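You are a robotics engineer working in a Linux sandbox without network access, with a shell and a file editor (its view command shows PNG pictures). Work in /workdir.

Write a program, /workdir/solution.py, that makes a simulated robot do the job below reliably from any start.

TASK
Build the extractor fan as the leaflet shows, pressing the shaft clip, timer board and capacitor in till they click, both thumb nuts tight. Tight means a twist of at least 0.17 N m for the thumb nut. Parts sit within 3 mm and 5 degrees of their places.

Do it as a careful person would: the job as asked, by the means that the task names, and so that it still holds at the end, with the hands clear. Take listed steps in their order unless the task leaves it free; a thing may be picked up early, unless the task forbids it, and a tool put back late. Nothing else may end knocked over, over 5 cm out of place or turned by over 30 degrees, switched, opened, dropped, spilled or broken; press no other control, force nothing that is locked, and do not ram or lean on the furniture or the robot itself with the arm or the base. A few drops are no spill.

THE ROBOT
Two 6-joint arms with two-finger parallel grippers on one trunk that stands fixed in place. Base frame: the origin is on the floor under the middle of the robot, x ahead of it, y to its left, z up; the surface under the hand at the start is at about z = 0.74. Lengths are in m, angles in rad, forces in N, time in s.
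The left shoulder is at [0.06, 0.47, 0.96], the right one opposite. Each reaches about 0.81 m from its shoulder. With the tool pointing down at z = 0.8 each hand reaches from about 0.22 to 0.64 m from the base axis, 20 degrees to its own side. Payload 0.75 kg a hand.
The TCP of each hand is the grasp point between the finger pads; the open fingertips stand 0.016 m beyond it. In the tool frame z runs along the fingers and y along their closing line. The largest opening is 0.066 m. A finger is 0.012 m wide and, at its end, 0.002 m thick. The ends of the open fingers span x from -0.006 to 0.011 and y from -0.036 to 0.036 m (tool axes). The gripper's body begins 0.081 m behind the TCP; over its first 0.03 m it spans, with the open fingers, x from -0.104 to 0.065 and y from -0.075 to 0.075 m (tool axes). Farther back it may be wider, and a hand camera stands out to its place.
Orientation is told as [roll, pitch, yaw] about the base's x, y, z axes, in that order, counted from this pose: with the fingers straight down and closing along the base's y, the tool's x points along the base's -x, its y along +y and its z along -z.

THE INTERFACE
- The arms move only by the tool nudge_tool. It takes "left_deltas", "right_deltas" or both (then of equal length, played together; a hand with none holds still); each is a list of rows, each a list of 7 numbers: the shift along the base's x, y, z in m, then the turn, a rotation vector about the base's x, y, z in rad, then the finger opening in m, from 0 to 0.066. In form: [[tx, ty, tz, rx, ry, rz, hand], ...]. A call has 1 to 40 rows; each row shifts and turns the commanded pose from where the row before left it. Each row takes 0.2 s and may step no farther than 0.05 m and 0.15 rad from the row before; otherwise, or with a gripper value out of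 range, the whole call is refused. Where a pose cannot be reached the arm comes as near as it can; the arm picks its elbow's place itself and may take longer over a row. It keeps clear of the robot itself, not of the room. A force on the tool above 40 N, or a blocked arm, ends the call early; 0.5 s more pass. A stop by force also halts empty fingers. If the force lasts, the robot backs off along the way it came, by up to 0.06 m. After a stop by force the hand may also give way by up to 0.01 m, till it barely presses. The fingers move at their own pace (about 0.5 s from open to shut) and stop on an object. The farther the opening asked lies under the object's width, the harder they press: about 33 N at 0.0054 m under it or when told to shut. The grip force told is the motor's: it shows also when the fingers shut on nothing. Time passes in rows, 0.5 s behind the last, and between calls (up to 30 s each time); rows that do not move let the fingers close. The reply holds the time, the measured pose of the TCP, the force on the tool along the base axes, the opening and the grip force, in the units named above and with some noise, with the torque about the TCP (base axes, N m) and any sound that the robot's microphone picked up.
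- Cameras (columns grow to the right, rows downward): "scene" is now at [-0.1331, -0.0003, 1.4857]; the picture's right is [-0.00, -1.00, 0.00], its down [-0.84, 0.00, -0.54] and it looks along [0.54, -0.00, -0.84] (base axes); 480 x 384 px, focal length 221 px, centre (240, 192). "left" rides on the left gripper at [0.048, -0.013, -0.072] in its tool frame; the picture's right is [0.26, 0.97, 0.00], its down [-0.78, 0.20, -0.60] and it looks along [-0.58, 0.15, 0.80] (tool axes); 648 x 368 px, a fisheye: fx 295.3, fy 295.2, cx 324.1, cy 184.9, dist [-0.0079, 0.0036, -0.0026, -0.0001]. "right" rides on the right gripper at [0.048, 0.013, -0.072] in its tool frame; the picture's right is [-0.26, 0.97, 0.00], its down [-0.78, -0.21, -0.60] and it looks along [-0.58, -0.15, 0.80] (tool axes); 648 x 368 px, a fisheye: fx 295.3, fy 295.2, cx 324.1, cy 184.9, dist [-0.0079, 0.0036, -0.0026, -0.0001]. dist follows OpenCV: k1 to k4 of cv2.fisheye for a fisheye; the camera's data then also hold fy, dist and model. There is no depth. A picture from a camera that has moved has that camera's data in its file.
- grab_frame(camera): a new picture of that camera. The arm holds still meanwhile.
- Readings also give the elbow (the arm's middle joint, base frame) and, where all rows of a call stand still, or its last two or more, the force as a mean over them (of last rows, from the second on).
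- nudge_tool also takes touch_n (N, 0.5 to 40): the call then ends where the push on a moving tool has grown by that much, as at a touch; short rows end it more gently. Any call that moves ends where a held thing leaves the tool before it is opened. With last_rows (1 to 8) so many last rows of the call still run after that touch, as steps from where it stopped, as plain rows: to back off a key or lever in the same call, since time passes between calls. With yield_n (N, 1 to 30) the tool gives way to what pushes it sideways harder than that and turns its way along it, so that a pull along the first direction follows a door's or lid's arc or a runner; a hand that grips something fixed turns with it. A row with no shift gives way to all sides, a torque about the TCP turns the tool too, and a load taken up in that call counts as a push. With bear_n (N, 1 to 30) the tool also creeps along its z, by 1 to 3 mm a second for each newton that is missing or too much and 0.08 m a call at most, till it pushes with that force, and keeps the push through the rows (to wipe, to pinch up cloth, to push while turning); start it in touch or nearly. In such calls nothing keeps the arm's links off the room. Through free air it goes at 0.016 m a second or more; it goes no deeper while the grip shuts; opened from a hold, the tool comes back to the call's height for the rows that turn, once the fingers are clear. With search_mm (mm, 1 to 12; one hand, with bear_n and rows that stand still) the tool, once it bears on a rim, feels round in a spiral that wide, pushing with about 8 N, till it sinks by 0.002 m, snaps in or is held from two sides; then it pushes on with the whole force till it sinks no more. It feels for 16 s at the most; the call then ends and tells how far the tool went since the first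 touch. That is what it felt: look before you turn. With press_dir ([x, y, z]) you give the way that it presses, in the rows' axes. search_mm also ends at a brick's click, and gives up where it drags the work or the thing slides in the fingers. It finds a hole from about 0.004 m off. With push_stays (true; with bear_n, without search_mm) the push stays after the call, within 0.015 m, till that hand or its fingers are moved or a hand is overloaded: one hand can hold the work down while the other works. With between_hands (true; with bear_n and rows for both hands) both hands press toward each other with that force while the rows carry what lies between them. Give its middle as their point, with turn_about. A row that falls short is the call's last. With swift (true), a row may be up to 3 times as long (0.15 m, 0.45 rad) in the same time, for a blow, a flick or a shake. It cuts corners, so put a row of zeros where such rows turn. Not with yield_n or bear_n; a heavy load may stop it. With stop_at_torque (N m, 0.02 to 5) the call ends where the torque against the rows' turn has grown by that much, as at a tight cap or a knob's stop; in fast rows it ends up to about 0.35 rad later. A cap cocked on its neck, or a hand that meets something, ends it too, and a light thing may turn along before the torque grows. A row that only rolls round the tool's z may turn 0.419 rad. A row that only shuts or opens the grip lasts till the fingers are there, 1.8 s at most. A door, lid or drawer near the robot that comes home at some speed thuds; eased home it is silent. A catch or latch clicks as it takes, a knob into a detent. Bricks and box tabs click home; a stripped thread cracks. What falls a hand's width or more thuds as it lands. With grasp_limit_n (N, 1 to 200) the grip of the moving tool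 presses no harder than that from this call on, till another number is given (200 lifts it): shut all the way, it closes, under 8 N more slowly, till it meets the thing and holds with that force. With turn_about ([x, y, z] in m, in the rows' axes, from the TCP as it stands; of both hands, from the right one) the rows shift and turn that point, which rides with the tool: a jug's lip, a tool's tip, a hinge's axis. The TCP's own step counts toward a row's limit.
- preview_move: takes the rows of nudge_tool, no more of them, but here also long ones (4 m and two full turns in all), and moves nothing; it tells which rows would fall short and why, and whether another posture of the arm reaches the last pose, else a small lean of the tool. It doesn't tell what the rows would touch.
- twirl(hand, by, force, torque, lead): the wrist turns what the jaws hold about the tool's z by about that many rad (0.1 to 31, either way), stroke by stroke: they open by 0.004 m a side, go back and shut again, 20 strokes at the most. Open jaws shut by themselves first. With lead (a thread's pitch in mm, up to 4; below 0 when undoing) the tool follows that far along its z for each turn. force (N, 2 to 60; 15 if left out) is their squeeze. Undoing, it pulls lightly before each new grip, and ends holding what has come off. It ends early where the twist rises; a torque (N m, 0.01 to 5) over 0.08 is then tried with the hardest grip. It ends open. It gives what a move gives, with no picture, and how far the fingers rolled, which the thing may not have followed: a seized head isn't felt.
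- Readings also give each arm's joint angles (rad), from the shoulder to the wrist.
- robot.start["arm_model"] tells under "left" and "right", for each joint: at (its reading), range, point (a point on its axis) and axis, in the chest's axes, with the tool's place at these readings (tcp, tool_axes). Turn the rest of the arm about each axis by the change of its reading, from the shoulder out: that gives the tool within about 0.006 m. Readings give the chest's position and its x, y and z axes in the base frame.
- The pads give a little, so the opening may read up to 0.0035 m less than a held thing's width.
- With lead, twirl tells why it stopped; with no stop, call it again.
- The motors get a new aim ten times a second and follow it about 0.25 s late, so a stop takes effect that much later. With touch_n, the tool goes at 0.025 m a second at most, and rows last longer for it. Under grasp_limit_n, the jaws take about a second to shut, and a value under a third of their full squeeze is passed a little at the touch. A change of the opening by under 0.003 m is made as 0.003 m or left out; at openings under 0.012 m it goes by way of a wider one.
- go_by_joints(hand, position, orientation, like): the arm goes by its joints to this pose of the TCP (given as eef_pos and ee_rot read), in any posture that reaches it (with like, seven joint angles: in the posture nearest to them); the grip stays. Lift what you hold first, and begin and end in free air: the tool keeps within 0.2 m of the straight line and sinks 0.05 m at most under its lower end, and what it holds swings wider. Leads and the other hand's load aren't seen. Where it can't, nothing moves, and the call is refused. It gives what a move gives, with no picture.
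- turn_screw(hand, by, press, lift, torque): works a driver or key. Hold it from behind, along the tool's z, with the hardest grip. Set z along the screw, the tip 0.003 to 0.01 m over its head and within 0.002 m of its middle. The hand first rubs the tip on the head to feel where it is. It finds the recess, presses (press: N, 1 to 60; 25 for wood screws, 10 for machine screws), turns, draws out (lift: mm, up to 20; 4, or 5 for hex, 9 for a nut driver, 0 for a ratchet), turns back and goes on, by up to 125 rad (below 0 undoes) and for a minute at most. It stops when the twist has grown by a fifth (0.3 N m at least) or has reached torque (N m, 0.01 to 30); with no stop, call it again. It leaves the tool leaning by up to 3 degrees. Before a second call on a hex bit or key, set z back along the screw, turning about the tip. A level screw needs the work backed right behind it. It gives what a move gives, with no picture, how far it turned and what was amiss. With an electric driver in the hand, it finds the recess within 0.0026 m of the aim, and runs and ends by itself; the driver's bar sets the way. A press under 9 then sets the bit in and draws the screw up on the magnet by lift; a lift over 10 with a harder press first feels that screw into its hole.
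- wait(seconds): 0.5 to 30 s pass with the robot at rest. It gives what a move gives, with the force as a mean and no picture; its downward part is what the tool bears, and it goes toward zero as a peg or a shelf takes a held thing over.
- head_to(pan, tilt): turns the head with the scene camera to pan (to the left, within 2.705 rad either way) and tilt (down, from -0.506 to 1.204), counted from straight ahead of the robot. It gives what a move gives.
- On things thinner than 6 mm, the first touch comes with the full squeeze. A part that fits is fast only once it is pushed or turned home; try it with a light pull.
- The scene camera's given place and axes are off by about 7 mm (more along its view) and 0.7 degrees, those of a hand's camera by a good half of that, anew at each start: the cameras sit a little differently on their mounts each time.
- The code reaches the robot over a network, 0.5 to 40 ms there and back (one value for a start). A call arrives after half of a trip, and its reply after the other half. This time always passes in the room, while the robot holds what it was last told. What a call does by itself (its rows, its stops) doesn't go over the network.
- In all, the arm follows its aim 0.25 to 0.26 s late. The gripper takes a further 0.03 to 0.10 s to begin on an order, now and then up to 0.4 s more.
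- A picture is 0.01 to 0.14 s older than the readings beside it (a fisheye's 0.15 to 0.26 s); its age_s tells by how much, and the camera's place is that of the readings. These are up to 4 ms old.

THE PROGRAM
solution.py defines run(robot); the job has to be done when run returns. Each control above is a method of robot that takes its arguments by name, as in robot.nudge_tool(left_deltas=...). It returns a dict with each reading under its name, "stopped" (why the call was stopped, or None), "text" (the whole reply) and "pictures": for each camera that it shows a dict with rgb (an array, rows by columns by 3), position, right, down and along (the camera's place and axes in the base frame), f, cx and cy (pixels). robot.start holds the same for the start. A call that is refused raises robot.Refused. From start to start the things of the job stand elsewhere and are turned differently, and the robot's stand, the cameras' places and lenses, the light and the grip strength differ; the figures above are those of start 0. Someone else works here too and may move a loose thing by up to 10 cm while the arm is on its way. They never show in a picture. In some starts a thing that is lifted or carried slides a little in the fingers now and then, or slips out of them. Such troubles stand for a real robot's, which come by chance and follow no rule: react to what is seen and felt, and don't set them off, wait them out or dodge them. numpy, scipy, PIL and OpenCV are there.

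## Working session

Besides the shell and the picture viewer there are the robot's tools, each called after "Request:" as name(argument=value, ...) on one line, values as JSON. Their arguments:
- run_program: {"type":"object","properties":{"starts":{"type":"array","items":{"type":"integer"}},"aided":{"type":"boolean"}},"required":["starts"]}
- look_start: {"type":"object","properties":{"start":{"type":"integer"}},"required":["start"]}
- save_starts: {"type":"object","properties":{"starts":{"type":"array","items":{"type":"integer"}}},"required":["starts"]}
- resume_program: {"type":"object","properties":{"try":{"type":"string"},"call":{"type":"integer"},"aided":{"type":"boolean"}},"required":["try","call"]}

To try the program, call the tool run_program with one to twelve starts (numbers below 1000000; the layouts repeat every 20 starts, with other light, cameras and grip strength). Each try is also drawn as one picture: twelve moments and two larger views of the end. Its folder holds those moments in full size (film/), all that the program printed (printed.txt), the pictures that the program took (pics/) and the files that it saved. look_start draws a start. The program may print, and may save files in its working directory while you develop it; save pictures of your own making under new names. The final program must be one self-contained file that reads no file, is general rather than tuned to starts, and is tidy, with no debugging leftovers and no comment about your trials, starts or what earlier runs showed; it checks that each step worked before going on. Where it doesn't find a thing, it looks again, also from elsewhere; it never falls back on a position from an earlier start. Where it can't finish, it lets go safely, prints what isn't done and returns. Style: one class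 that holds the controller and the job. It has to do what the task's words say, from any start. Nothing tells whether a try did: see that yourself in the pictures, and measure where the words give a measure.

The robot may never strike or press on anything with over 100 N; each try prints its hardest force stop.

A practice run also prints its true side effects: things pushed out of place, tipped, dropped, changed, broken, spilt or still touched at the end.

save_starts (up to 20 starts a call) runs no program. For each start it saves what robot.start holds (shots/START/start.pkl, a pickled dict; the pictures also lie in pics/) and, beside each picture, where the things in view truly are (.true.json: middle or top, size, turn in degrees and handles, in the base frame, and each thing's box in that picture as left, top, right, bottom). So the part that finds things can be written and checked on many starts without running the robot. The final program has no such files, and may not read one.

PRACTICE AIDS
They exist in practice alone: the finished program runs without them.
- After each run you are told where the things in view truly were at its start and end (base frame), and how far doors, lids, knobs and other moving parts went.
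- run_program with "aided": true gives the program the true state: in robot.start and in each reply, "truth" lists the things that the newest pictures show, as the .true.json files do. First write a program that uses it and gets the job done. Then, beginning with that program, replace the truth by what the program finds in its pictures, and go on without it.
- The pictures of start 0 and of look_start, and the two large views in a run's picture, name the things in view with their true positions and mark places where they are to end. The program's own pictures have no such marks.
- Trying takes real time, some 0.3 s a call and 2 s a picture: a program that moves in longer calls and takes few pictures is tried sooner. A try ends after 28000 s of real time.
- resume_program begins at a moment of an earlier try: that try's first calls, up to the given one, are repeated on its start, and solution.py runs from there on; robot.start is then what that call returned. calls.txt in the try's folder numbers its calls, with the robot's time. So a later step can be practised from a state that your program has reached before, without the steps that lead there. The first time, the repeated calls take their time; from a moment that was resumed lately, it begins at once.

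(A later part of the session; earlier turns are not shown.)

```bash
cd /workdir; for d in runs/063_*; do echo $d; sed -n '/===== take/,$p' $d/out.txt | cut -c1-210; done
```

```text
runs/063_start1000
[62 155s] ===== take flap -6
[64 160s] spot flap [-1.62  1.56  0.16] [-0.    0.02  7.07] found 24 match 0.36
[64 160s] LOST flap
[66 163s] candidate flap [522. -32.] 0.25 [0.58] 1.07
[66 163s] candidate flap [522. -52.] 0.15 [0.6] 0.65
[66 163s] candidate flap [510. -68.] 0.14 [0.51] 0.45
[66 163s] candidate flap [546. -70.] 0.11 [0.29] 0.15
[66 163s] candidate flap [504. -42.] 0.09 [0.52] 0.3
[66 163s] candidate flap [ 710. -280.] 0.08 [0.01] 0.0
[66 163s] found again flap [-2.79  3.3  -0.33]
[66 163s] ===== take flap -6
[68 170s] spot flap [-3.31 -1.74 -0.02] [ 0. -0.  2.] found 23 match 0.41
[72 174s] spot flap [0.41 0.1  0.1 ] [-0.01  0.    0.44] found 12 match 0.19
[72 174s] LOST flap
[75 179s] candidate flap [524. -32.] 0.27 [0.6] 1.16
[75 179s] candidate flap [512. -68.] 0.15 [0.57] 0.59
[75 179s] candidate flap [508. -46.] 0.14 [0.58] 0.57
[75 179s] candidate flap [528. -52.] 0.12 [0.61] 0.54
[75 179s] candidate flap [546. -70.] 0.1 [0.3] 0.15
[75 179s] candidate flap [ 710. -280.] 0.09 [0.01] 0.0
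[75 179s] found again flap [-1.14  2.31 -0.37]
[75 179s] ===== take flap -6
[77 185s] spot flap [0.38 4.3  0.1 ] [ 0.    0.04 -0.35] found 19 match 0.29
[77 185s] LOST flap
[79 188s] candidate flap [522. -32.] 0.25 [0.57] 0.98
[79 188s] candidate flap [522. -52.] 0.16 [0.6] 0.67
[79 188s] candidate flap [510. -70.] 0.14 [0.56] 0.53
[79 188s] candidate flap [546. -72.] 0.11 [0.29] 0.16
[79 188s] candidate flap [ 710. -282.] 0.09 [0.0] 0.0
[79 188s] candidate flap [502. -50.] 0.09 [0.59] 0.36
[79 188s] found again flap [-4.76  0.31 -0.46]
[79 188s] ===== take flap -6
[81 195s] spot flap [0.16 3.81 0.09] [0.   0.03 0.54] found 21 match 0.29
[81 195s] LOST flap
[83 198s] candidate flap [522. -32.] 0.28 [0.6] 1.19
[83 198s] candidate flap [522. -52.] 0.16 [0.62] 0.68
[83 198s] candidate flap [510. -70.] 0.14 [0.59] 0.58
[83 198s] candidate flap [546. -70.] 0.1 [0.31] 0.17
[83 198s] candidate flap [ 712. -280.] 0.09 [0.01] 0.0
[83 198s] candidate flap [504. -42.] 0.09 [0.6] 0.36
[83 198s] found again flap [-5.24  0.38 -0.5 ]
[83 198s] ===== take flap -6
[85 204s] spot flap [-2.93 -3.86 -0.03] [0.01 0.02 5.87] found 27 match 0.47
[90 209s] spot flap [-0.26 -0.13 -0.05] [0.   0.02 0.15] found 14 match 0.19
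[90 209s] LOST flap
[93 214s] candidate flap [522. -32.] 0.25 [0.58] 1.08
[93 214s] candidate flap [522. -52.] 0.14 [0.58] 0.59
[93 214s] candidate flap [510. -68.] 0.14 [0.52] 0.46
[93 214s] candidate flap [546. -70.] 0.11 [0.27] 0.15
[93 214s] candidate flap [504. -42.] 0.09 [0.54] 0.33
[93 214s] candidate flap [ 710. -280.] 0.08 [0.0] 0.0
[93 214s] candidate flap [ 692. -384.] 0.07 [0.0] 0.0
[93 214s] found again flap [-1.13  4.93 -0.46]
[93 214s] ===== take flap -6
[95 220s] spot flap [-3.17 -2.94 -0.07] [0.   0.01 3.79] found 20 match 0.33
[95 220s] LOST flap
[97 223s] candidate flap [522. -32.] 0.26 [0.61] 1.2
[97 223s] candidate flap [522. -52.] 0.16 [0.63] 0.75
[97 223s] candidate flap [510. -68.] 0.13 [0.56] 0.51
[97 223s] candidate flap [546. -70.] 0.11 [0.32] 0.18
[97 223s] candidate flap [ 710. -280.] 0.1 [0.0] 0.0
[97 223s] candidate flap [504. -42.] 0.09 [0.6] 0.39
[97 223s] found again flap [-5.39  0.26 -0.38]
[97 223s] ===== take flap -6
[99 229s] spot flap [-2.85 -4.3  -0.07] [0.01 0.02 6.15] found 26 match 0.44
[103 233s] spot flap [ 0.12 -0.04  0.03] [0.   0.03 0.19] found 14 match 0.18
[103 233s] LOST flap
[106 238s] candidate flap [524. -32.] 0.26 [0.49] 0.87
[106 238s] candidate flap [522. -52.] 0.15 [0.54] 0.57
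[106 238s] candidate flap [510. -70.] 0.14 [0.49] 0.44
[106 238s] candidate flap [546. -70.] 0.11 [0.34] 0.18
[106 238s] candidate flap [ 708. -284.] 0.09 [0.01] 0.0
[106 238s] candidate flap [504. -42.] 0.09 [0.54] 0.32
[106 238s] candidate flap [ 692. -384.] 0.07 [0.0] 0.0
[106 238s] found again flap [-1.15  4.08 -0.23]
[106 238s] ===== take flap -6
[108 245s] spot flap [-3.63 -2.18 -0.04] [-0.   -0.02  1.43] found 22 match 0.36
[108 245s] LOST flap
[110 248s] candidate flap [524. -32.] 0.25 [0.63] 1.17
[110 248s] candidate flap [522. -52.] 0.15 [0.62] 0.68
[110 248s] candidate flap [510. -68.] 0.13 [0.46] 0.38
[110 248s] candidate flap [546. -70.] 0.11 [0.28] 0.16
[110 248s] candidate flap [ 710. -280.] 0.09 [0.01] 0.0
[110 248s] candidate flap [504. -42.] 0.09 [0.61] 0.41
[110 248s] found again flap [-4.68  0.74 -0.44]
[110 248s] ===== take flap -6
[112 254s] spot flap [-1.81 -3.73 -0.06] [-0.   -0.02 -2.02] found 15 match 0.25
[112 254s] LOST flap
[114 258s] candidate flap [522. -32.] 0.25 [0.55] 0.98
[114 258s] candidate flap [522. -52.] 0.16 [0.58] 0.66
[114 258s] candidate flap [510. -68.] 0.15 [0.47] 0.46
[114 258s] candidate flap [546. -70.] 0.11 [0.41] 0.2
[114 258s] candidate flap [504. -42.] 0.09 [0.58] 0.38
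[114 258s] candidate flap [ 714. -276.] 0.09 [0.01] 0.0
[114 258s] candidate flap [ 694. -382.] 0.07 [0.0] 0.0
[114 258s] found again flap [ 5.73  0.31 -0.33]
[114 258s] ===== take flap -6
[116 264s] spot flap [-0.83  2.99  0.07] [-0.    0.02  1.12] found 17 match 0.25
[116 264s] LOST flap
[118 268s] candidate flap [522. -34.] 0.27 [0.54] 1.02
[118 268s] candidate flap [514. -66.] 0.14 [0.52] 0.5
[118 268s] candidate flap [506. -46.] 0.13 [0.52] 0.45
[118 268s] candidate flap [546. -70.] 0.11 [0.3] 0.14
[118 268s] candidate flap [530. -54.] 0.1 [0.54] 0.37
[118 268s] candidate flap [ 710. -280.] 0.09 [0.01] 0.0
[118 268s] candidate flap [ 690. -382.] 0.06 [0.0] 0.0
[118 268s] found again flap [-6.3  -0.23 -0.37]
[118 268s] ===== take flap -6
[120 274s] spot flap [ 0.43 -0.47 -0.  ] [-0.   -0.01  0.84] found 15 match 0.22
[120 274s] LOST flap
[122 278s] candidate flap [524. -32.] 0.25 [0.56] 1.02
[122 278s] candidate flap [522. -52.] 0.15 [0.57] 0.6
[122 278s] candidate flap [510. -70.] 0.14 [0.5] 0.47
[122 278s] candidate flap [546. -70.] 0.11 [0.37] 0.19
[122 278s] candidate flap [ 710. -280.] 0.09 [0.01] 0.0
[122 278s] candidate flap [504. -42.] 0.09 [0.52] 0.31
[122 278s] found again flap [ 6.23 -0.04 -0.38]
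[122 278s] ===== take flap -6
[124 284s] spot flap [-0.79  3.54  0.09] [0.   0.03 1.47] found 20 match 0.29
[124 284s] LOST flap
[126 287s] candidate flap [524. -32.] 0.27 [0.61] 1.2
[126 287s] candidate flap [522. -52.] 0.14 [0.61] 0.64
[126 287s] candidate flap [510. -68.] 0.13 [0.47] 0.38
[126 287s] candidate flap [546. -70.] 0.11 [0.27] 0.15
[126 287s] candidate flap [504. -42.] 0.09 [0.48] 0.3
[126 287s] candidate flap [ 708. -282.] 0.09 [0.0] 0.0
[126 287s] found again flap [-5.8   0.04 -0.43]
[126 287s] ===== take flap -6
[128 294s] spot flap [-0.27  0.13  0.  ] [-0.   -0.01  0.32] found 17 match 0.23
[128 294s] LOST flap
[130 297s] candidate flap [522. -32.] 0.25 [0.65] 1.22
[130 297s] candidate flap [522. -52.] 0.15 [0.65] 0.74
[130 297s] candidate flap [512. -70.] 0.14 [0.52] 0.5
[130 297s] candidate flap [546. -70.] 0.1 [0.45] 0.25
[130 297s] candidate flap [504. -42.] 0.09 [0.63] 0.43
[130 297s] candidate flap [ 714. -274.] 0.09 [0.01] 0.0
[130 297s] found again flap [ 4.69 -0.41 -0.39]
[130 297s] ===== take flap -6
[132 303s] spot flap [-3.48 -2.87 -0.06] [0.   0.01 2.53] found 20 match 0.33
[132 303s] LOST flap
[134 306s] candidate flap [524. -32.] 0.26 [0.55] 1.0
[134 306s] candidate flap [522. -52.] 0.14 [0.58] 0.58
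[134 306s] candidate flap [512. -70.] 0.13 [0.52] 0.48
[134 306s] candidate flap [546. -70.] 0.11 [0.37] 0.21
[134 306s] candidate flap [ 710. -280.] 0.09 [0.01] 0.0
[134 306s] candidate flap [504. -42.] 0.09 [0.53] 0.33
[134 306s] found again flap [-4.63  1.07 -0.42]
[134 306s] Traceback (most recent call last):
  File "solution.py", line 2157, in run
    try: experiment(b)
         ~~~~~~~~~~^^^
  File "solution.py", line 2196, in experiment
    back(b.pursue(take,'flap',(-4,-6,None)[k]),'flap'); b.where.pop('flap'); b.fitted.append('flap')
         ~~~~~~~~^^^^^^^^^^^^^^^^^^^^^^^^^^^^^
  File "solution.py", line 2043, in pursue
    raise self.Failed("things keep going astray")
<run_path>.FanBuilder.Failed: things keep going astray

[134 306s] cpu 121.41
runs/063_start1003
[60 135s] ===== take flap -6
[62 169s] spot flap [1.64 3.28 0.13] [0.02 0.03 3.27] found 26 match 0.33
[62 169s] LOST flap
[64 172s] candidate flap [ 446. -124.] 0.34 [0.73] 1.95
[64 172s] candidate flap [ 436. -142.] 0.2 [0.71] 1.11
[64 172s] candidate flap [ 466. -160.] 0.1 [0.21] 0.09
[64 172s] found again flap [-5.46  1.97 -0.41]
[64 172s] ===== take flap -6
[66 175s] spot flap [2.87 3.19 0.13] [0.03 0.05 3.69] found 34 match 0.39
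[66 175s] LOST flap
[68 178s] candidate flap [ 446. -124.] 0.31 [0.76] 1.93
[68 178s] candidate flap [ 438. -144.] 0.19 [0.74] 1.13
[68 178s] candidate flap [ 466. -160.] 0.1 [0.27] 0.11
[68 178s] found again flap [-4.04  1.8  -0.42]
[68 178s] ===== take flap -6
[70 181s] spot flap [2.57 3.57 0.1 ] [0.03 0.04 3.59] found 35 match 0.39
[70 181s] LOST flap
[72 184s] candidate flap [ 446. -124.] 0.34 [0.74] 2.0
[72 184s] candidate flap [ 438. -144.] 0.19 [0.72] 1.06
[72 184s] found again flap [-4.71  1.61 -0.38]
[72 184s] ===== take flap -6
[74 187s] spot flap [2.76 3.4  0.12] [0.02 0.05 4.28] found 34 match 0.39
[74 187s] LOST flap
[76 189s] candidate flap [ 446. -124.] 0.33 [0.78] 2.19
[76 189s] candidate flap [ 440. -144.] 0.2 [0.77] 1.28
[76 189s] found again flap [-4.37  1.   -0.37]
[76 189s] ===== take flap -6
[78 192s] spot flap [3.04 4.29 0.12] [0.03 0.05 3.83] found 34 match 0.39
[78 192s] LOST flap
[80 195s] candidate flap [ 446. -124.] 0.31 [0.67] 1.62
[80 195s] candidate flap [ 436. -146.] 0.18 [0.66] 0.92
[80 195s] candidate flap [ 466. -160.] 0.1 [0.26] 0.13
[80 195s] found again flap [-4.27  2.16 -0.35]
[80 195s] ===== take flap -6
[82 198s] spot flap [-0.51 -2.64 -0.04] [-0.02 -0.02 -2.  ] found 23 match 0.25
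[82 198s] LOST flap
[84 201s] candidate flap [ 446. -124.] 0.34 [0.77] 2.16
[84 201s] candidate flap [ 440. -144.] 0.21 [0.75] 1.26
[84 201s] found again flap [ 4.57 -1.56 -0.39]
[84 201s] ===== take flap -6
[86 204s] spot flap [2.43 3.55 0.1 ] [0.02 0.04 4.03] found 35 match 0.40
[86 204s] LOST flap
[88 206s] candidate flap [ 446. -124.] 0.32 [0.72] 1.88
[88 206s] candidate flap [ 440. -144.] 0.2 [0.7] 1.12
[88 206s] candidate flap [ 466. -160.] 0.1 [0.3] 0.15
[88 206s] found again flap [-4.71  1.62 -0.39]
[88 206s] ===== take flap -6
[90 210s] spot flap [-2.44 -2.84 -0.09] [ 0.   -0.    1.72] found 26 match 0.29
[90 210s] LOST flap
[92 213s] candidate flap [ 446. -124.] 0.32 [0.66] 1.6
[92 213s] candidate flap [ 438. -144.] 0.19 [0.64] 0.95
[92 213s] candidate flap [ 466. -160.] 0.1 [0.24] 0.11
[92 213s] found again flap [ 4.2  -2.01 -0.41]
[92 213s] ===== take flap -6
[94 217s] spot flap [2.93 4.42 0.15] [0.03 0.06 4.41] found 29 match 0.33
[94 217s] LOST flap
[96 219s] candidate flap [ 446. -124.] 0.36 [0.72] 2.06
[96 219s] candidate flap [ 440. -144.] 0.18 [0.7] 1.02
[96 219s] found again flap [-4.03  2.48 -0.41]
[96 219s] ===== take flap -6
[98 223s] spot flap [-2.54 -2.8  -0.08] [-0.   -0.01  1.88] found 25 match 0.28
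[98 223s] LOST flap
[100 225s] candidate flap [ 446. -124.] 0.33 [0.66] 1.69
[100 225s] candidate flap [ 440. -144.] 0.19 [0.64] 0.93
[100 225s] candidate flap [ 468. -160.] 0.1 [0.23] 0.11
[100 225s] found again flap [ 4.7  -2.23 -0.32]
[100 225s] ===== take flap -6
[102 229s] spot flap [2.26 3.93 0.13] [0.03 0.06 4.35] found 34 match 0.38
[102 229s] LOST flap
[104 231s] candidate flap [ 446. -124.] 0.35 [0.77] 2.24
[104 231s] candidate flap [ 438. -144.] 0.18 [0.76] 1.15
[104 231s] found again flap [-5.1   1.44 -0.35]
[104 231s] ===== take flap -6
[106 235s] spot flap [ 0.63 -2.26 -0.04] [ 0.   -0.01 -2.3 ] found 24 match 0.27
[106 235s] LOST flap
[108 237s] candidate flap [ 446. -124.] 0.32 [0.69] 1.74
[108 237s] candidate flap [ 440. -144.] 0.19 [0.68] 1.03
[108 237s] candidate flap [ 466. -160.] 0.11 [0.28] 0.15
[108 237s] found again flap [ 4.48 -1.27 -0.38]
[108 237s] ===== take flap -6
[110 241s] spot flap [2.84 3.04 0.11] [0.02 0.04 3.7 ] found 35 match 0.39
[110 241s] LOST flap
[112 243s] candidate flap [ 446. -124.] 0.38 [0.66] 1.93
[112 243s] candidate flap [ 440. -144.] 0.2 [0.64] 0.98
[112 243s] found again flap [-4.64  1.22 -0.34]
[112 243s] ===== take flap -6
[114 247s] spot flap [-2.33 -2.69 -0.03] [-0.   -0.01  1.93] found 26 match 0.29
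[114 247s] LOST flap
[116 249s] candidate flap [ 446. -124.] 0.33 [0.7] 1.82
[116 249s] candidate flap [ 436. -142.] 0.2 [0.67] 1.05
[116 249s] candidate flap [ 466. -160.] 0.1 [0.29] 0.15
[116 249s] found again flap [ 4.59 -1.16 -0.35]
[116 249s] Traceback (most recent call last):
  File "solution.py", line 2157, in run
    try: experiment(b)
         ~~~~~~~~~~^^^
  File "solution.py", line 2196, in experiment
    back(b.pursue(take,'flap',(-4,-6,None)[k]),'flap'); b.where.pop('flap'); b.fitted.append('flap')
         ~~~~~~~~^^^^^^^^^^^^^^^^^^^^^^^^^^^^^
  File "solution.py", line 2043, in pursue
    raise self.Failed("things keep going astray")
<run_path>.FanBuilder.Failed: things keep going astray

[116 249s] cpu 117.17
runs/063_start1004
[66 177s] ===== take flap -4
[68 180s] spot flap [-0.38  4.62  0.09] [-0.01  0.05  1.24] found 35 match 0.45
[73 185s] spot flap [0.12 0.65 0.14] [-0.    0.06 -0.09] found 33 match 0.42
[76 190s] grip flap 1.8 32.6 [-0.12 -0.08 -0.42  0.   -0.   -0.  ]
[78 192s] shed holder [-2.   -7.96 -0.78] [ 0.08 -0.18 -0.39] found 64 match 0.92 [ 0.51 -5.45 -0.22] [-0.46 -0.18 -0.31] found 40 match 0.65
[78 192s]    TRUE holder [(array([468., -89., 756.]), -78.0, 0)]
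[79 192s] hold flap [ 0.21 -0.16  0.05] [ 0.06  0.15 -0.07] found 6 match 0.14 slid [ 3.87 -0.12  1.02] [ 0.04  0.64 -0.07] found 43 match 0.91
[81 194s] hold again flap [0.09 0.04 0.08] [ 0.03  0.05 -0.01] found 5 match 0.11 slid [0.2  0.13 0.12] [-0.05  0.16 -0.01] found 45 match 0.94
[81 194s] SLID flap
[81 194s] inhand flap below tcp 36.77 tilt 3 3.24 err [ 0.    0.   -0.66] w 1.8
[81 194s]    after [(array([468., -89., 756.]), -78.0, 0)] [(array([443., -95., 831.]), -78.0, 3)]
[84 204s] ===== take board -3.5
[87 210s] spot board [-0.2  -2.61 -0.03] [ 0.  -0.  -0.4] found 39 match 0.42
[92 215s] spot board [-0.24 -0.26 -0.06] [ 0.01 -0.01 -0.07] found 39 match 0.41
[98 223s] grip board 0.8 32.7 [-0.96 -2.05 -1.1   0.01 -0.   -0.  ]
[100 225s] shed holder [ 0.81 -0.42 -0.63] [-0.21 -0.2  -0.61] found 56 match 0.95 [-3.68 -0.69 -0.07] [ 0.02  0.16 -0.37] found 17 match 0.27
[100 225s]    TRUE holder [(array([465., -93., 756.]), -78.0, 0)]
[101 225s] hold board [-0.41  0.78  0.11] [-0.07 -0.12  0.37] found 29 match 0.58 slid [-3.31  0.15 -1.02] [-0.01 -0.03  0.1 ] found 40 match 0.87
[103 227s] hold again board [-0.39  0.86  0.16] [-0.01 -0.1   0.39] found 30 match 0.61 slid [-0.09  0.   -0.08] [-0.05 -0.02  0.05] found 42 match 0.92
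[103 227s] SLID board
[103 227s] inhand board below tcp 32.26 tilt 4 3.42 err [0.   0.   1.99] w 0.8
[103 227s]    after [(array([465., -93., 756.]), -78.0, 0)] [(array([486., -85., 836.]), -168.0, 4)]
[103 227s] cpu 80.26
runs/063_start1005
[66 188s] ===== take flap -6
[68 194s] spot flap [3.33 2.81 0.09] [0.02 0.03 3.42] found 23 match 0.29
[68 194s] LOST flap
[70 196s] candidate flap [410. -88.] 0.37 [0.82] 2.57
[70 196s] candidate flap [ 400. -106.] 0.26 [0.81] 1.8
[70 196s] found again flap [-3.26  0.81 -0.45]
[70 196s] ===== take flap -6
[72 199s] spot flap [1.98 3.76 0.12] [0.01 0.03 2.33] found 27 match 0.31
[72 199s] LOST flap
[74 202s] candidate flap [410. -86.] 0.37 [0.8] 2.47
[74 202s] candidate flap [ 400. -104.] 0.28 [0.78] 1.79
[74 202s] candidate flap [ 396. -124.] 0.12 [0.77] 0.77
[74 202s] found again flap [-4.79  2.33 -0.45]
[74 202s] ===== take flap -6
[76 205s] spot flap [2.9  3.67 0.12] [0.03 0.05 3.92] found 26 match 0.30
[76 205s] LOST flap
[78 208s] candidate flap [410. -88.] 0.35 [0.77] 2.18
[78 208s] candidate flap [ 400. -106.] 0.26 [0.75] 1.58
[78 208s] found again flap [-4.23  1.15 -0.45]
[78 208s] ===== take flap -6
[80 211s] spot flap [2.46 3.68 0.1 ] [0.03 0.04 4.55] found 30 match 0.34
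[80 211s] LOST flap
[82 213s] candidate flap [410. -86.] 0.39 [0.81] 2.72
[82 213s] candidate flap [ 402. -106.] 0.28 [0.79] 1.9
[82 213s] found again flap [-4.48  1.56 -0.46]
[82 213s] ===== take flap -6
[84 216s] spot flap [2.41 3.51 0.1 ] [0.03 0.04 2.78] found 28 match 0.31
[84 216s] LOST flap
[86 219s] candidate flap [410. -86.] 0.35 [0.79] 2.34
[86 219s] candidate flap [ 402. -106.] 0.26 [0.77] 1.67
[86 219s] candidate flap [ 392. -124.] 0.12 [0.75] 0.73
[86 219s] found again flap [-4.29  1.83 -0.44]
[86 219s] ===== take flap -6
[88 222s] spot flap [2.32 3.29 0.06] [0.04 0.04 3.95] found 28 match 0.32
[88 222s] LOST flap
[90 225s] candidate flap [410. -86.] 0.36 [0.81] 2.47
[90 225s] candidate flap [ 402. -106.] 0.25 [0.79] 1.66
[90 225s] found again flap [-4.33  1.9  -0.46]
[90 225s] ===== take flap -6
[92 228s] spot flap [-0.56 -3.4  -0.06] [-0.01 -0.01 -3.77] found 34 match 0.38
[92 228s] LOST flap
[94 231s] candidate flap [410. -88.] 0.38 [0.75] 2.32
[94 231s] candidate flap [ 400. -106.] 0.26 [0.73] 1.56
[94 231s] found again flap [ 4.41 -1.79 -0.39]
[94 231s] ===== take flap -6
[96 234s] spot flap [2.14 2.3  0.12] [0.02 0.03 2.32] found 29 match 0.33
[96 234s] LOST flap
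[98 236s] candidate flap [410. -86.] 0.37 [0.81] 2.57
[98 236s] candidate flap [ 402. -106.] 0.25 [0.8] 1.71
[98 236s] found again flap [-4.2   1.73 -0.42]
[98 236s] ===== take flap -6
[100 240s] spot flap [-0.91 -3.06 -0.05] [-0.02 -0.02 -3.46] found 31 match 0.35
[100 240s] LOST flap
[102 242s] candidate flap [410. -86.] 0.37 [0.79] 2.46
[102 242s] candidate flap [ 402. -106.] 0.25 [0.79] 1.65
[102 242s] found again flap [ 4.09 -1.48 -0.43]
[102 242s] ===== take flap -6
[104 246s] spot flap [1.64 3.31 0.11] [0.02 0.03 2.84] found 30 match 0.34
[104 246s] LOST flap
[106 248s] candidate flap [410. -86.] 0.37 [0.8] 2.51
[106 248s] candidate flap [ 402. -106.] 0.26 [0.79] 1.74
[106 248s] candidate flap [ 392. -124.] 0.12 [0.77] 0.8
[106 248s] found again flap [-4.63  1.34 -0.46]
[106 248s] ===== take flap -6
[108 252s] spot flap [-0.26 -2.67 -0.05] [ 0.01  0.   -3.2 ] found 30 match 0.34
[108 252s] LOST flap
[110 254s] candidate flap [410. -86.] 0.37 [0.79] 2.48
[110 254s] candidate flap [ 400. -104.] 0.27 [0.77] 1.75
[110 254s] candidate flap [ 396. -124.] 0.12 [0.76] 0.77
[110 254s] found again flap [ 4.25 -1.25 -0.46]
[110 254s] ===== take flap -6
[112 258s] spot flap [2.88 2.89 0.12] [0.02 0.04 2.95] found 29 match 0.33
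[112 258s] LOST flap
[114 261s] candidate flap [410. -86.] 0.38 [0.8] 2.57
[114 261s] candidate flap [ 402. -106.] 0.27 [0.77] 1.76
[114 261s] candidate flap [ 392. -124.] 0.12 [0.76] 0.78
[114 261s] found again flap [-3.66  1.68 -0.46]
[114 261s] ===== take flap -6
[116 265s] spot flap [-0.51 -2.52 -0.05] [-0.03 -0.03 -2.16] found 25 match 0.28
[116 265s] LOST flap
[118 267s] candidate flap [408. -92.] 0.39 [0.81] 2.68
[118 267s] candidate flap [ 398. -110.] 0.25 [0.79] 1.67
[118 267s] found again flap [ 4.06 -2.23 -0.42]
[118 267s] ===== take flap -6
[120 270s] spot flap [2.58 3.6  0.1 ] [0.04 0.04 3.5 ] found 30 match 0.34
[120 270s] LOST flap
[122 273s] candidate flap [410. -86.] 0.37 [0.81] 2.54
[122 273s] candidate flap [ 400. -104.] 0.26 [0.8] 1.75
[122 273s] candidate flap [ 396. -124.] 0.12 [0.78] 0.8
[122 273s] found again flap [-4.52  2.   -0.45]
[122 273s] Traceback (most recent call last):
  File "solution.py", line 2157, in run
    try: experiment(b)
         ~~~~~~~~~~^^^
  File "solution.py", line 2196, in experiment
    back(b.pursue(take,'flap',(-4,-6,None)[k]),'flap'); b.where.pop('flap'); b.fitted.append('flap')
         ~~~~~~~~^^^^^^^^^^^^^^^^^^^^^^^^^^^^^
  File "solution.py", line 2043, in pursue
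    raise self.Failed("things keep going astray")
<run_path>.FanBuilder.Failed: things keep going astray

[122 273s] cpu 116.47
runs/063_start1008
[65 187s] ===== take flap None
[67 192s] spot flap [-0.97  0.5   0.03] [ 0.04 -0.06 -0.44] found 52 match 0.63
[72 197s] spot flap [ 0.17 -0.56  0.05] [ 0.05 -0.08 -0.02] found 50 match 0.60
[78 204s] grip flap 1.6 32.9 [-0.82  0.19  0.58 -0.   -0.    0.  ]
[80 207s] shed holder [ 0.23 -1.05 -1.54] [-0.57  1.63 -0.45] found 56 match 0.82 [ 1.89 -0.29 -0.05] [ 0.06  0.04 -0.49] found 40 match 0.50
[80 207s]    TRUE holder [(array([342.,   8., 756.]), -76.0, 0)]
[81 207s] hold flap [-0.11 -0.3   0.04] [ 0.16 -0.27 -0.1 ] found 23 match 0.57 slid [-2.24 -0.12 -0.06] [-0.02  0.44 -0.05] found 27 match 0.68
[81 207s] inhand flap below tcp 35.65 tilt 1 0.54 err [0.   0.   0.23] w 1.6
[81 207s]    after [(array([342.,   8., 756.]), -76.0, 0)] [(array([320.,   3., 805.]), -75.0, 1)]
[84 218s]   !! nudge_tool None ['heard: thud']
[85 220s] ===== take board -4
[88 226s] spot board [ 0.61  9.95 -0.12] [ 0.  -0.  -1.4] found 48 match 0.50
[93 233s] spot board [ 0.44 -0.73  0.06] [ 0.01  0.01 -0.08] found 8 match 0.21
[93 233s] LOST board
[96 237s] candidate board [380.  22.] 0.15 [0.57] 0.65
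[96 237s] candidate board [386.   0.] 0.12 [0.57] 0.53
[96 237s] candidate board [376.  42.] 0.08 [0.56] 0.32
[96 237s] found again board [ 3.66  0.42 -0.11]
[98 244s] face board 1 1.0 0.47
[100 251s] face board 1 1.0 0.47
[100 251s] face board -1 -1.0 0.42
[100 251s] ===== take board -4
[102 255s] spot board [-0.18 -0.1  -0.  ] [ 0.01 -0.01 -0.74] found 50 match 0.52
[107 262s] spot board [-0.12  0.22 -0.  ] [ 0.   -0.01  0.02] found 24 match 0.34
[113 275s] grip board 0.0 25.8 [ 23.48 -26.52 -98.55   0.12   0.28  -0.09]
[115 277s] shed holder [ 4.66  1.36 -0.52] [-0.63 -0.38  1.2 ] found 47 match 0.73 [ 4.66  1.36 -0.52] [-0.63 -0.38  1.2 ] found 47 match 0.73
[115 277s]    TRUE holder [(array([342.,   8., 756.]), -76.0, 0)]
[116 277s] hold board [0. 0. 0.] [0. 0. 0.] found 0 match 0.00 slid [0. 0. 0.] [0. 0. 0.] found 0 match 0.00
[116 277s] LOST board
[119 282s] candidate board [382.  20.] 0.26 [0.72] 1.62
[119 282s] candidate board [384.   0.] 0.19 [0.72] 1.17
[119 282s] candidate board [372.  38.] 0.1 [0.71] 0.58
[119 282s] found again board [39.95 15.33  9.86]
[121 289s] face board -1 1.0 0.53
[123 297s] face board 1 1.0 0.53
[123 297s] face board -1 -1.0 0.47
[123 297s] ===== take board -4
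[124 302s]   !! nudge_tool stopped in row 17 (left hand): the arm was blocked; the commanded pose is now the measured one ['stops so far: 1', 'stopped in row 17 (left hand): the arm was blocked; the commanded p
[125 305s]   !! nudge_tool None ['stops so far: 1']
[126 305s] spot board [-3.43 -7.16 -0.01] [-0.01  0.03 -4.19] found 70 match 0.76
[127 306s]   !! nudge_tool None ['stops so far: 1']
[128 308s]   !! nudge_tool None ['left hand out of reach, approached as far as the arm can: row 4 (row 4: the arm is stretched; short by 0.021 m and 0.07 rad)', 'stops so far: 1']
[129 308s]   !! nudge_tool None ['left hand out of reach, approached as far as the arm can: row 1 (row 1: the arm is stretched; short by 0.036 m and 0.017 rad)', 'stops so far: 1']
[130 309s]   !! nudge_tool None ['left hand out of reach, approached as far as the arm can: row 1 (row 1: the arm is stretched; short by 0.04 m and 0.017 rad)', 'stops so far: 1']
[131 309s] spot board [-0.79 -0.21 -0.  ] [ 0.   -0.02  0.12] found 2 match 0.02
[131 309s] LOST board
[132 310s]   !! nudge_tool None ['left hand out of reach, approached as far as the arm can: row 1 (row 1: the arm is stretched; short by 0.046 m and 0.017 rad)', 'stops so far: 1']
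[133 311s]   !! nudge_tool None ['left hand out of reach, approached as far as the arm can: row 1 (row 1: the arm is stretched; short by 0.048 m and 0.017 rad)', 'stops so far: 1']
[134 312s]   !! nudge_tool None ['left hand out of reach, approached as far as the arm can: row 1 (row 1: the arm is stretched; short by 0.045 m and 0.017 rad)', 'stops so far: 1']
[134 312s] Traceback (most recent call last):
  File "solution.py", line 2039, in pursue
    return step(*arguments)
  File "solution.py", line 2190, in take
    try: b.pick(HANDS[side],name,b.grips(name)[g])
         ~~~~~~^^^^^^^^^^^^^^^^^^^^^^^^^^^^^^^^^^^
  File "solution.py", line 1638, in pick
    raise self.Lost(name)
<run_path>.FanBuilder.Lost: board

During handling of the above exception, another exception occurred:

Traceback (most recent call last):
  File "solution.py", line 2157, in run
    try: experiment(b)
         ~~~~~~~~~~^^^
  File "solution.py", line 2197, in experiment
    b.pursue(take,'board',(-3.5,-5,-4)[k])
    ~~~~~~~~^^^^^^^^^^^^^^^^^^^^^^^^^^^^^^
  File "solution.py", line 2042, in pursue
    self.find_again(lost.args[0])
    ~~~~~~~~~~~~~~~^^^^^^^^^^^^^^
  File "solution.py", line 1295, in find_again
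    place, views = self.seek(sought)
                   ~~~~~~~~~^^^^^^^^
  File "solution.py", line 1284, in seek
    for views in self.search(np.r_[apply(self.where[name], footprint(name).mean(0))[:2], TABLE]):
                 ~~~~~~~~~~~^^^^^^^^^^^^^^^^^^^^^^^^^^^^^^^^^^^^^^^^^^^^^^^^^^^^^^^^^^^^^^^^^^^^
  File "solution.py", line 1259, in search
    views.append(self.look_from(hand, tool))
                 ~~~~~~~~~~~~~~^^^^^^^^^^^^
  File "solution.py", line 1069, in look_from
    self.travel(hand, within_reach(hand, raised(tool, max(16 - room, 0))))
    ~~~~~~~~~~~^^^^^^^^^^^^^^^^^^^^^^^^^^^^^^^^^^^^^^^^^^^^^^^^^^^^^^^^^^^
  File "solution.py", line 967, in travel
    raise self.Failed("the arm did not get through")
<run_path>.FanBuilder.Failed: the arm did not get through

[134 312s] cpu 97.05
runs/063_start2009
[64 164s] ===== take flap -4
[66 169s] spot flap [0.48 1.68 0.04] [0.   0.02 1.8 ] found 29 match 0.35
[66 169s] LOST flap
[68 172s] candidate flap [496. -92.] 0.27 [0.71] 1.44
[68 172s] candidate flap [ 494. -112.] 0.16 [0.7] 0.84
[68 172s] candidate flap [ 522. -126.] 0.11 [0.24] 0.12
[68 172s] candidate flap [ 490. -132.] 0.1 [0.68] 0.49
[68 172s] found again flap [-4.81 -5.4  -0.3 ]
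[68 172s] ===== take flap -4
[70 178s] spot flap [1.63 4.47 0.1 ] [-0.    0.03  3.59] found 41 match 0.47
[74 182s] spot flap [-0.23  0.31  0.11] [0.   0.05 0.31] found 36 match 0.41
[77 186s] grip flap 1.8 32.5 [ 0.05 -0.23 -0.39  0.   -0.    0.  ]
[79 188s] shed holder [-4.95 -8.62 -0.31] [ 0.24  0.52 -0.54] found 46 match 0.86 [-0.32 -5.01  1.74] [ 0.13 -1.98 -0.62] found 51 match 0.75
[79 188s]    TRUE holder [(array([ 514., -117.,  756.]), -95.0, 0)]
[80 188s] hold flap [ 0.16 -0.4  -0.06] [ 0.06  0.1  -0.11] found 5 match 0.13 slid [ 4.31 -0.12  0.69] [ 0.04  0.39 -0.1 ] found 39 match 0.92
[82 190s] hold again flap [ 0.09 -0.2  -0.03] [ 0.05  0.08 -0.07] found 4 match 0.10 slid [0.23 0.06 0.1 ] [ 0.06  0.16 -0.04] found 37 match 0.87
[82 190s] SLID flap
[82 190s] inhand flap below tcp 37.05 tilt 3 3.37 err [0.   0.   0.08] w 1.7
[82 190s]    after [(array([ 514., -117.,  756.]), -95.0, 0)] [(array([ 490., -115.,  826.]), -95.0, 3)]
[85 199s] ===== take board -3.5
[88 204s] spot board [ 2.73 -0.2  -0.01] [-0.01  0.    6.82] found 37 match 0.40
[88 204s] LOST board
[90 208s] candidate board [ 540. -112.] 0.31 [0.76] 2.06
[90 208s] candidate board [542. -92.] 0.26 [0.76] 1.7
[90 208s] candidate board [ 540. -132.] 0.17 [0.76] 1.08
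[90 208s] found again board [ 6.81  3.58 -0.31]
[92 213s] face board 1 1.0 0.64
[94 219s] face board 1 1.0 0.64
[96 226s] face board 1 1.0 0.64
[96 226s] face board 1 1.0 0.8
[96 226s] ===== take board -3.5
[98 233s] spot board [-0.87 -3.85 -0.05] [ 0.   -0.01  1.29] found 37 match 0.39
[98 233s] LOST board
[100 236s] candidate board [ 540. -118.] 0.29 [0.73] 1.8
[100 236s] candidate board [542. -98.] 0.27 [0.73] 1.66
[100 236s] candidate board [ 540. -138.] 0.09 [0.73] 0.55
[100 236s] found again board [ 2.84 -0.19 -0.31]
[102 241s] face board 1 1.0 0.64
[104 248s] face board 1 1.0 0.64
[106 255s] face board 1 1.0 0.64
[106 255s] face board 1 1.0 0.8
[106 255s] ===== take board -3.5
[108 261s] spot board [-1.29 -4.6  -0.05] [ 0.01 -0.01  1.09] found 38 match 0.40
[113 266s] spot board [ 0.01 -0.26 -0.06] [ 0.   -0.    0.04] found 35 match 0.38
[117 271s] grip board 0.8 33.2 [ 0.46  0.65 -0.33 -0.01 -0.    0.01]
[119 273s] shed holder [-1.13  6.86 -0.72] [-0.   -0.31 -0.44] found 57 match 0.94 [-6.46  1.36 -0.02] [ 0.25  0.22 -0.11] found 20 match 0.35
[119 273s]    TRUE holder [(array([ 508., -115.,  756.]), -95.0, 0)]
[120 273s] hold board [-0.33  0.8   0.09] [0.07 0.05 0.33] found 25 match 0.50 slid [-3.22  0.25  0.53] [0.03 0.86 0.11] found 33 match 0.73
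[120 273s] inhand board below tcp 31.35 tilt 4 4.03 err [0.   0.   0.44] w 0.8
[120 273s]    after [(array([ 508., -115.,  756.]), -95.0, 0)] [(array([ 529., -120.,  809.]), 175.0, 4)]
[120 273s] cpu 81.11
```

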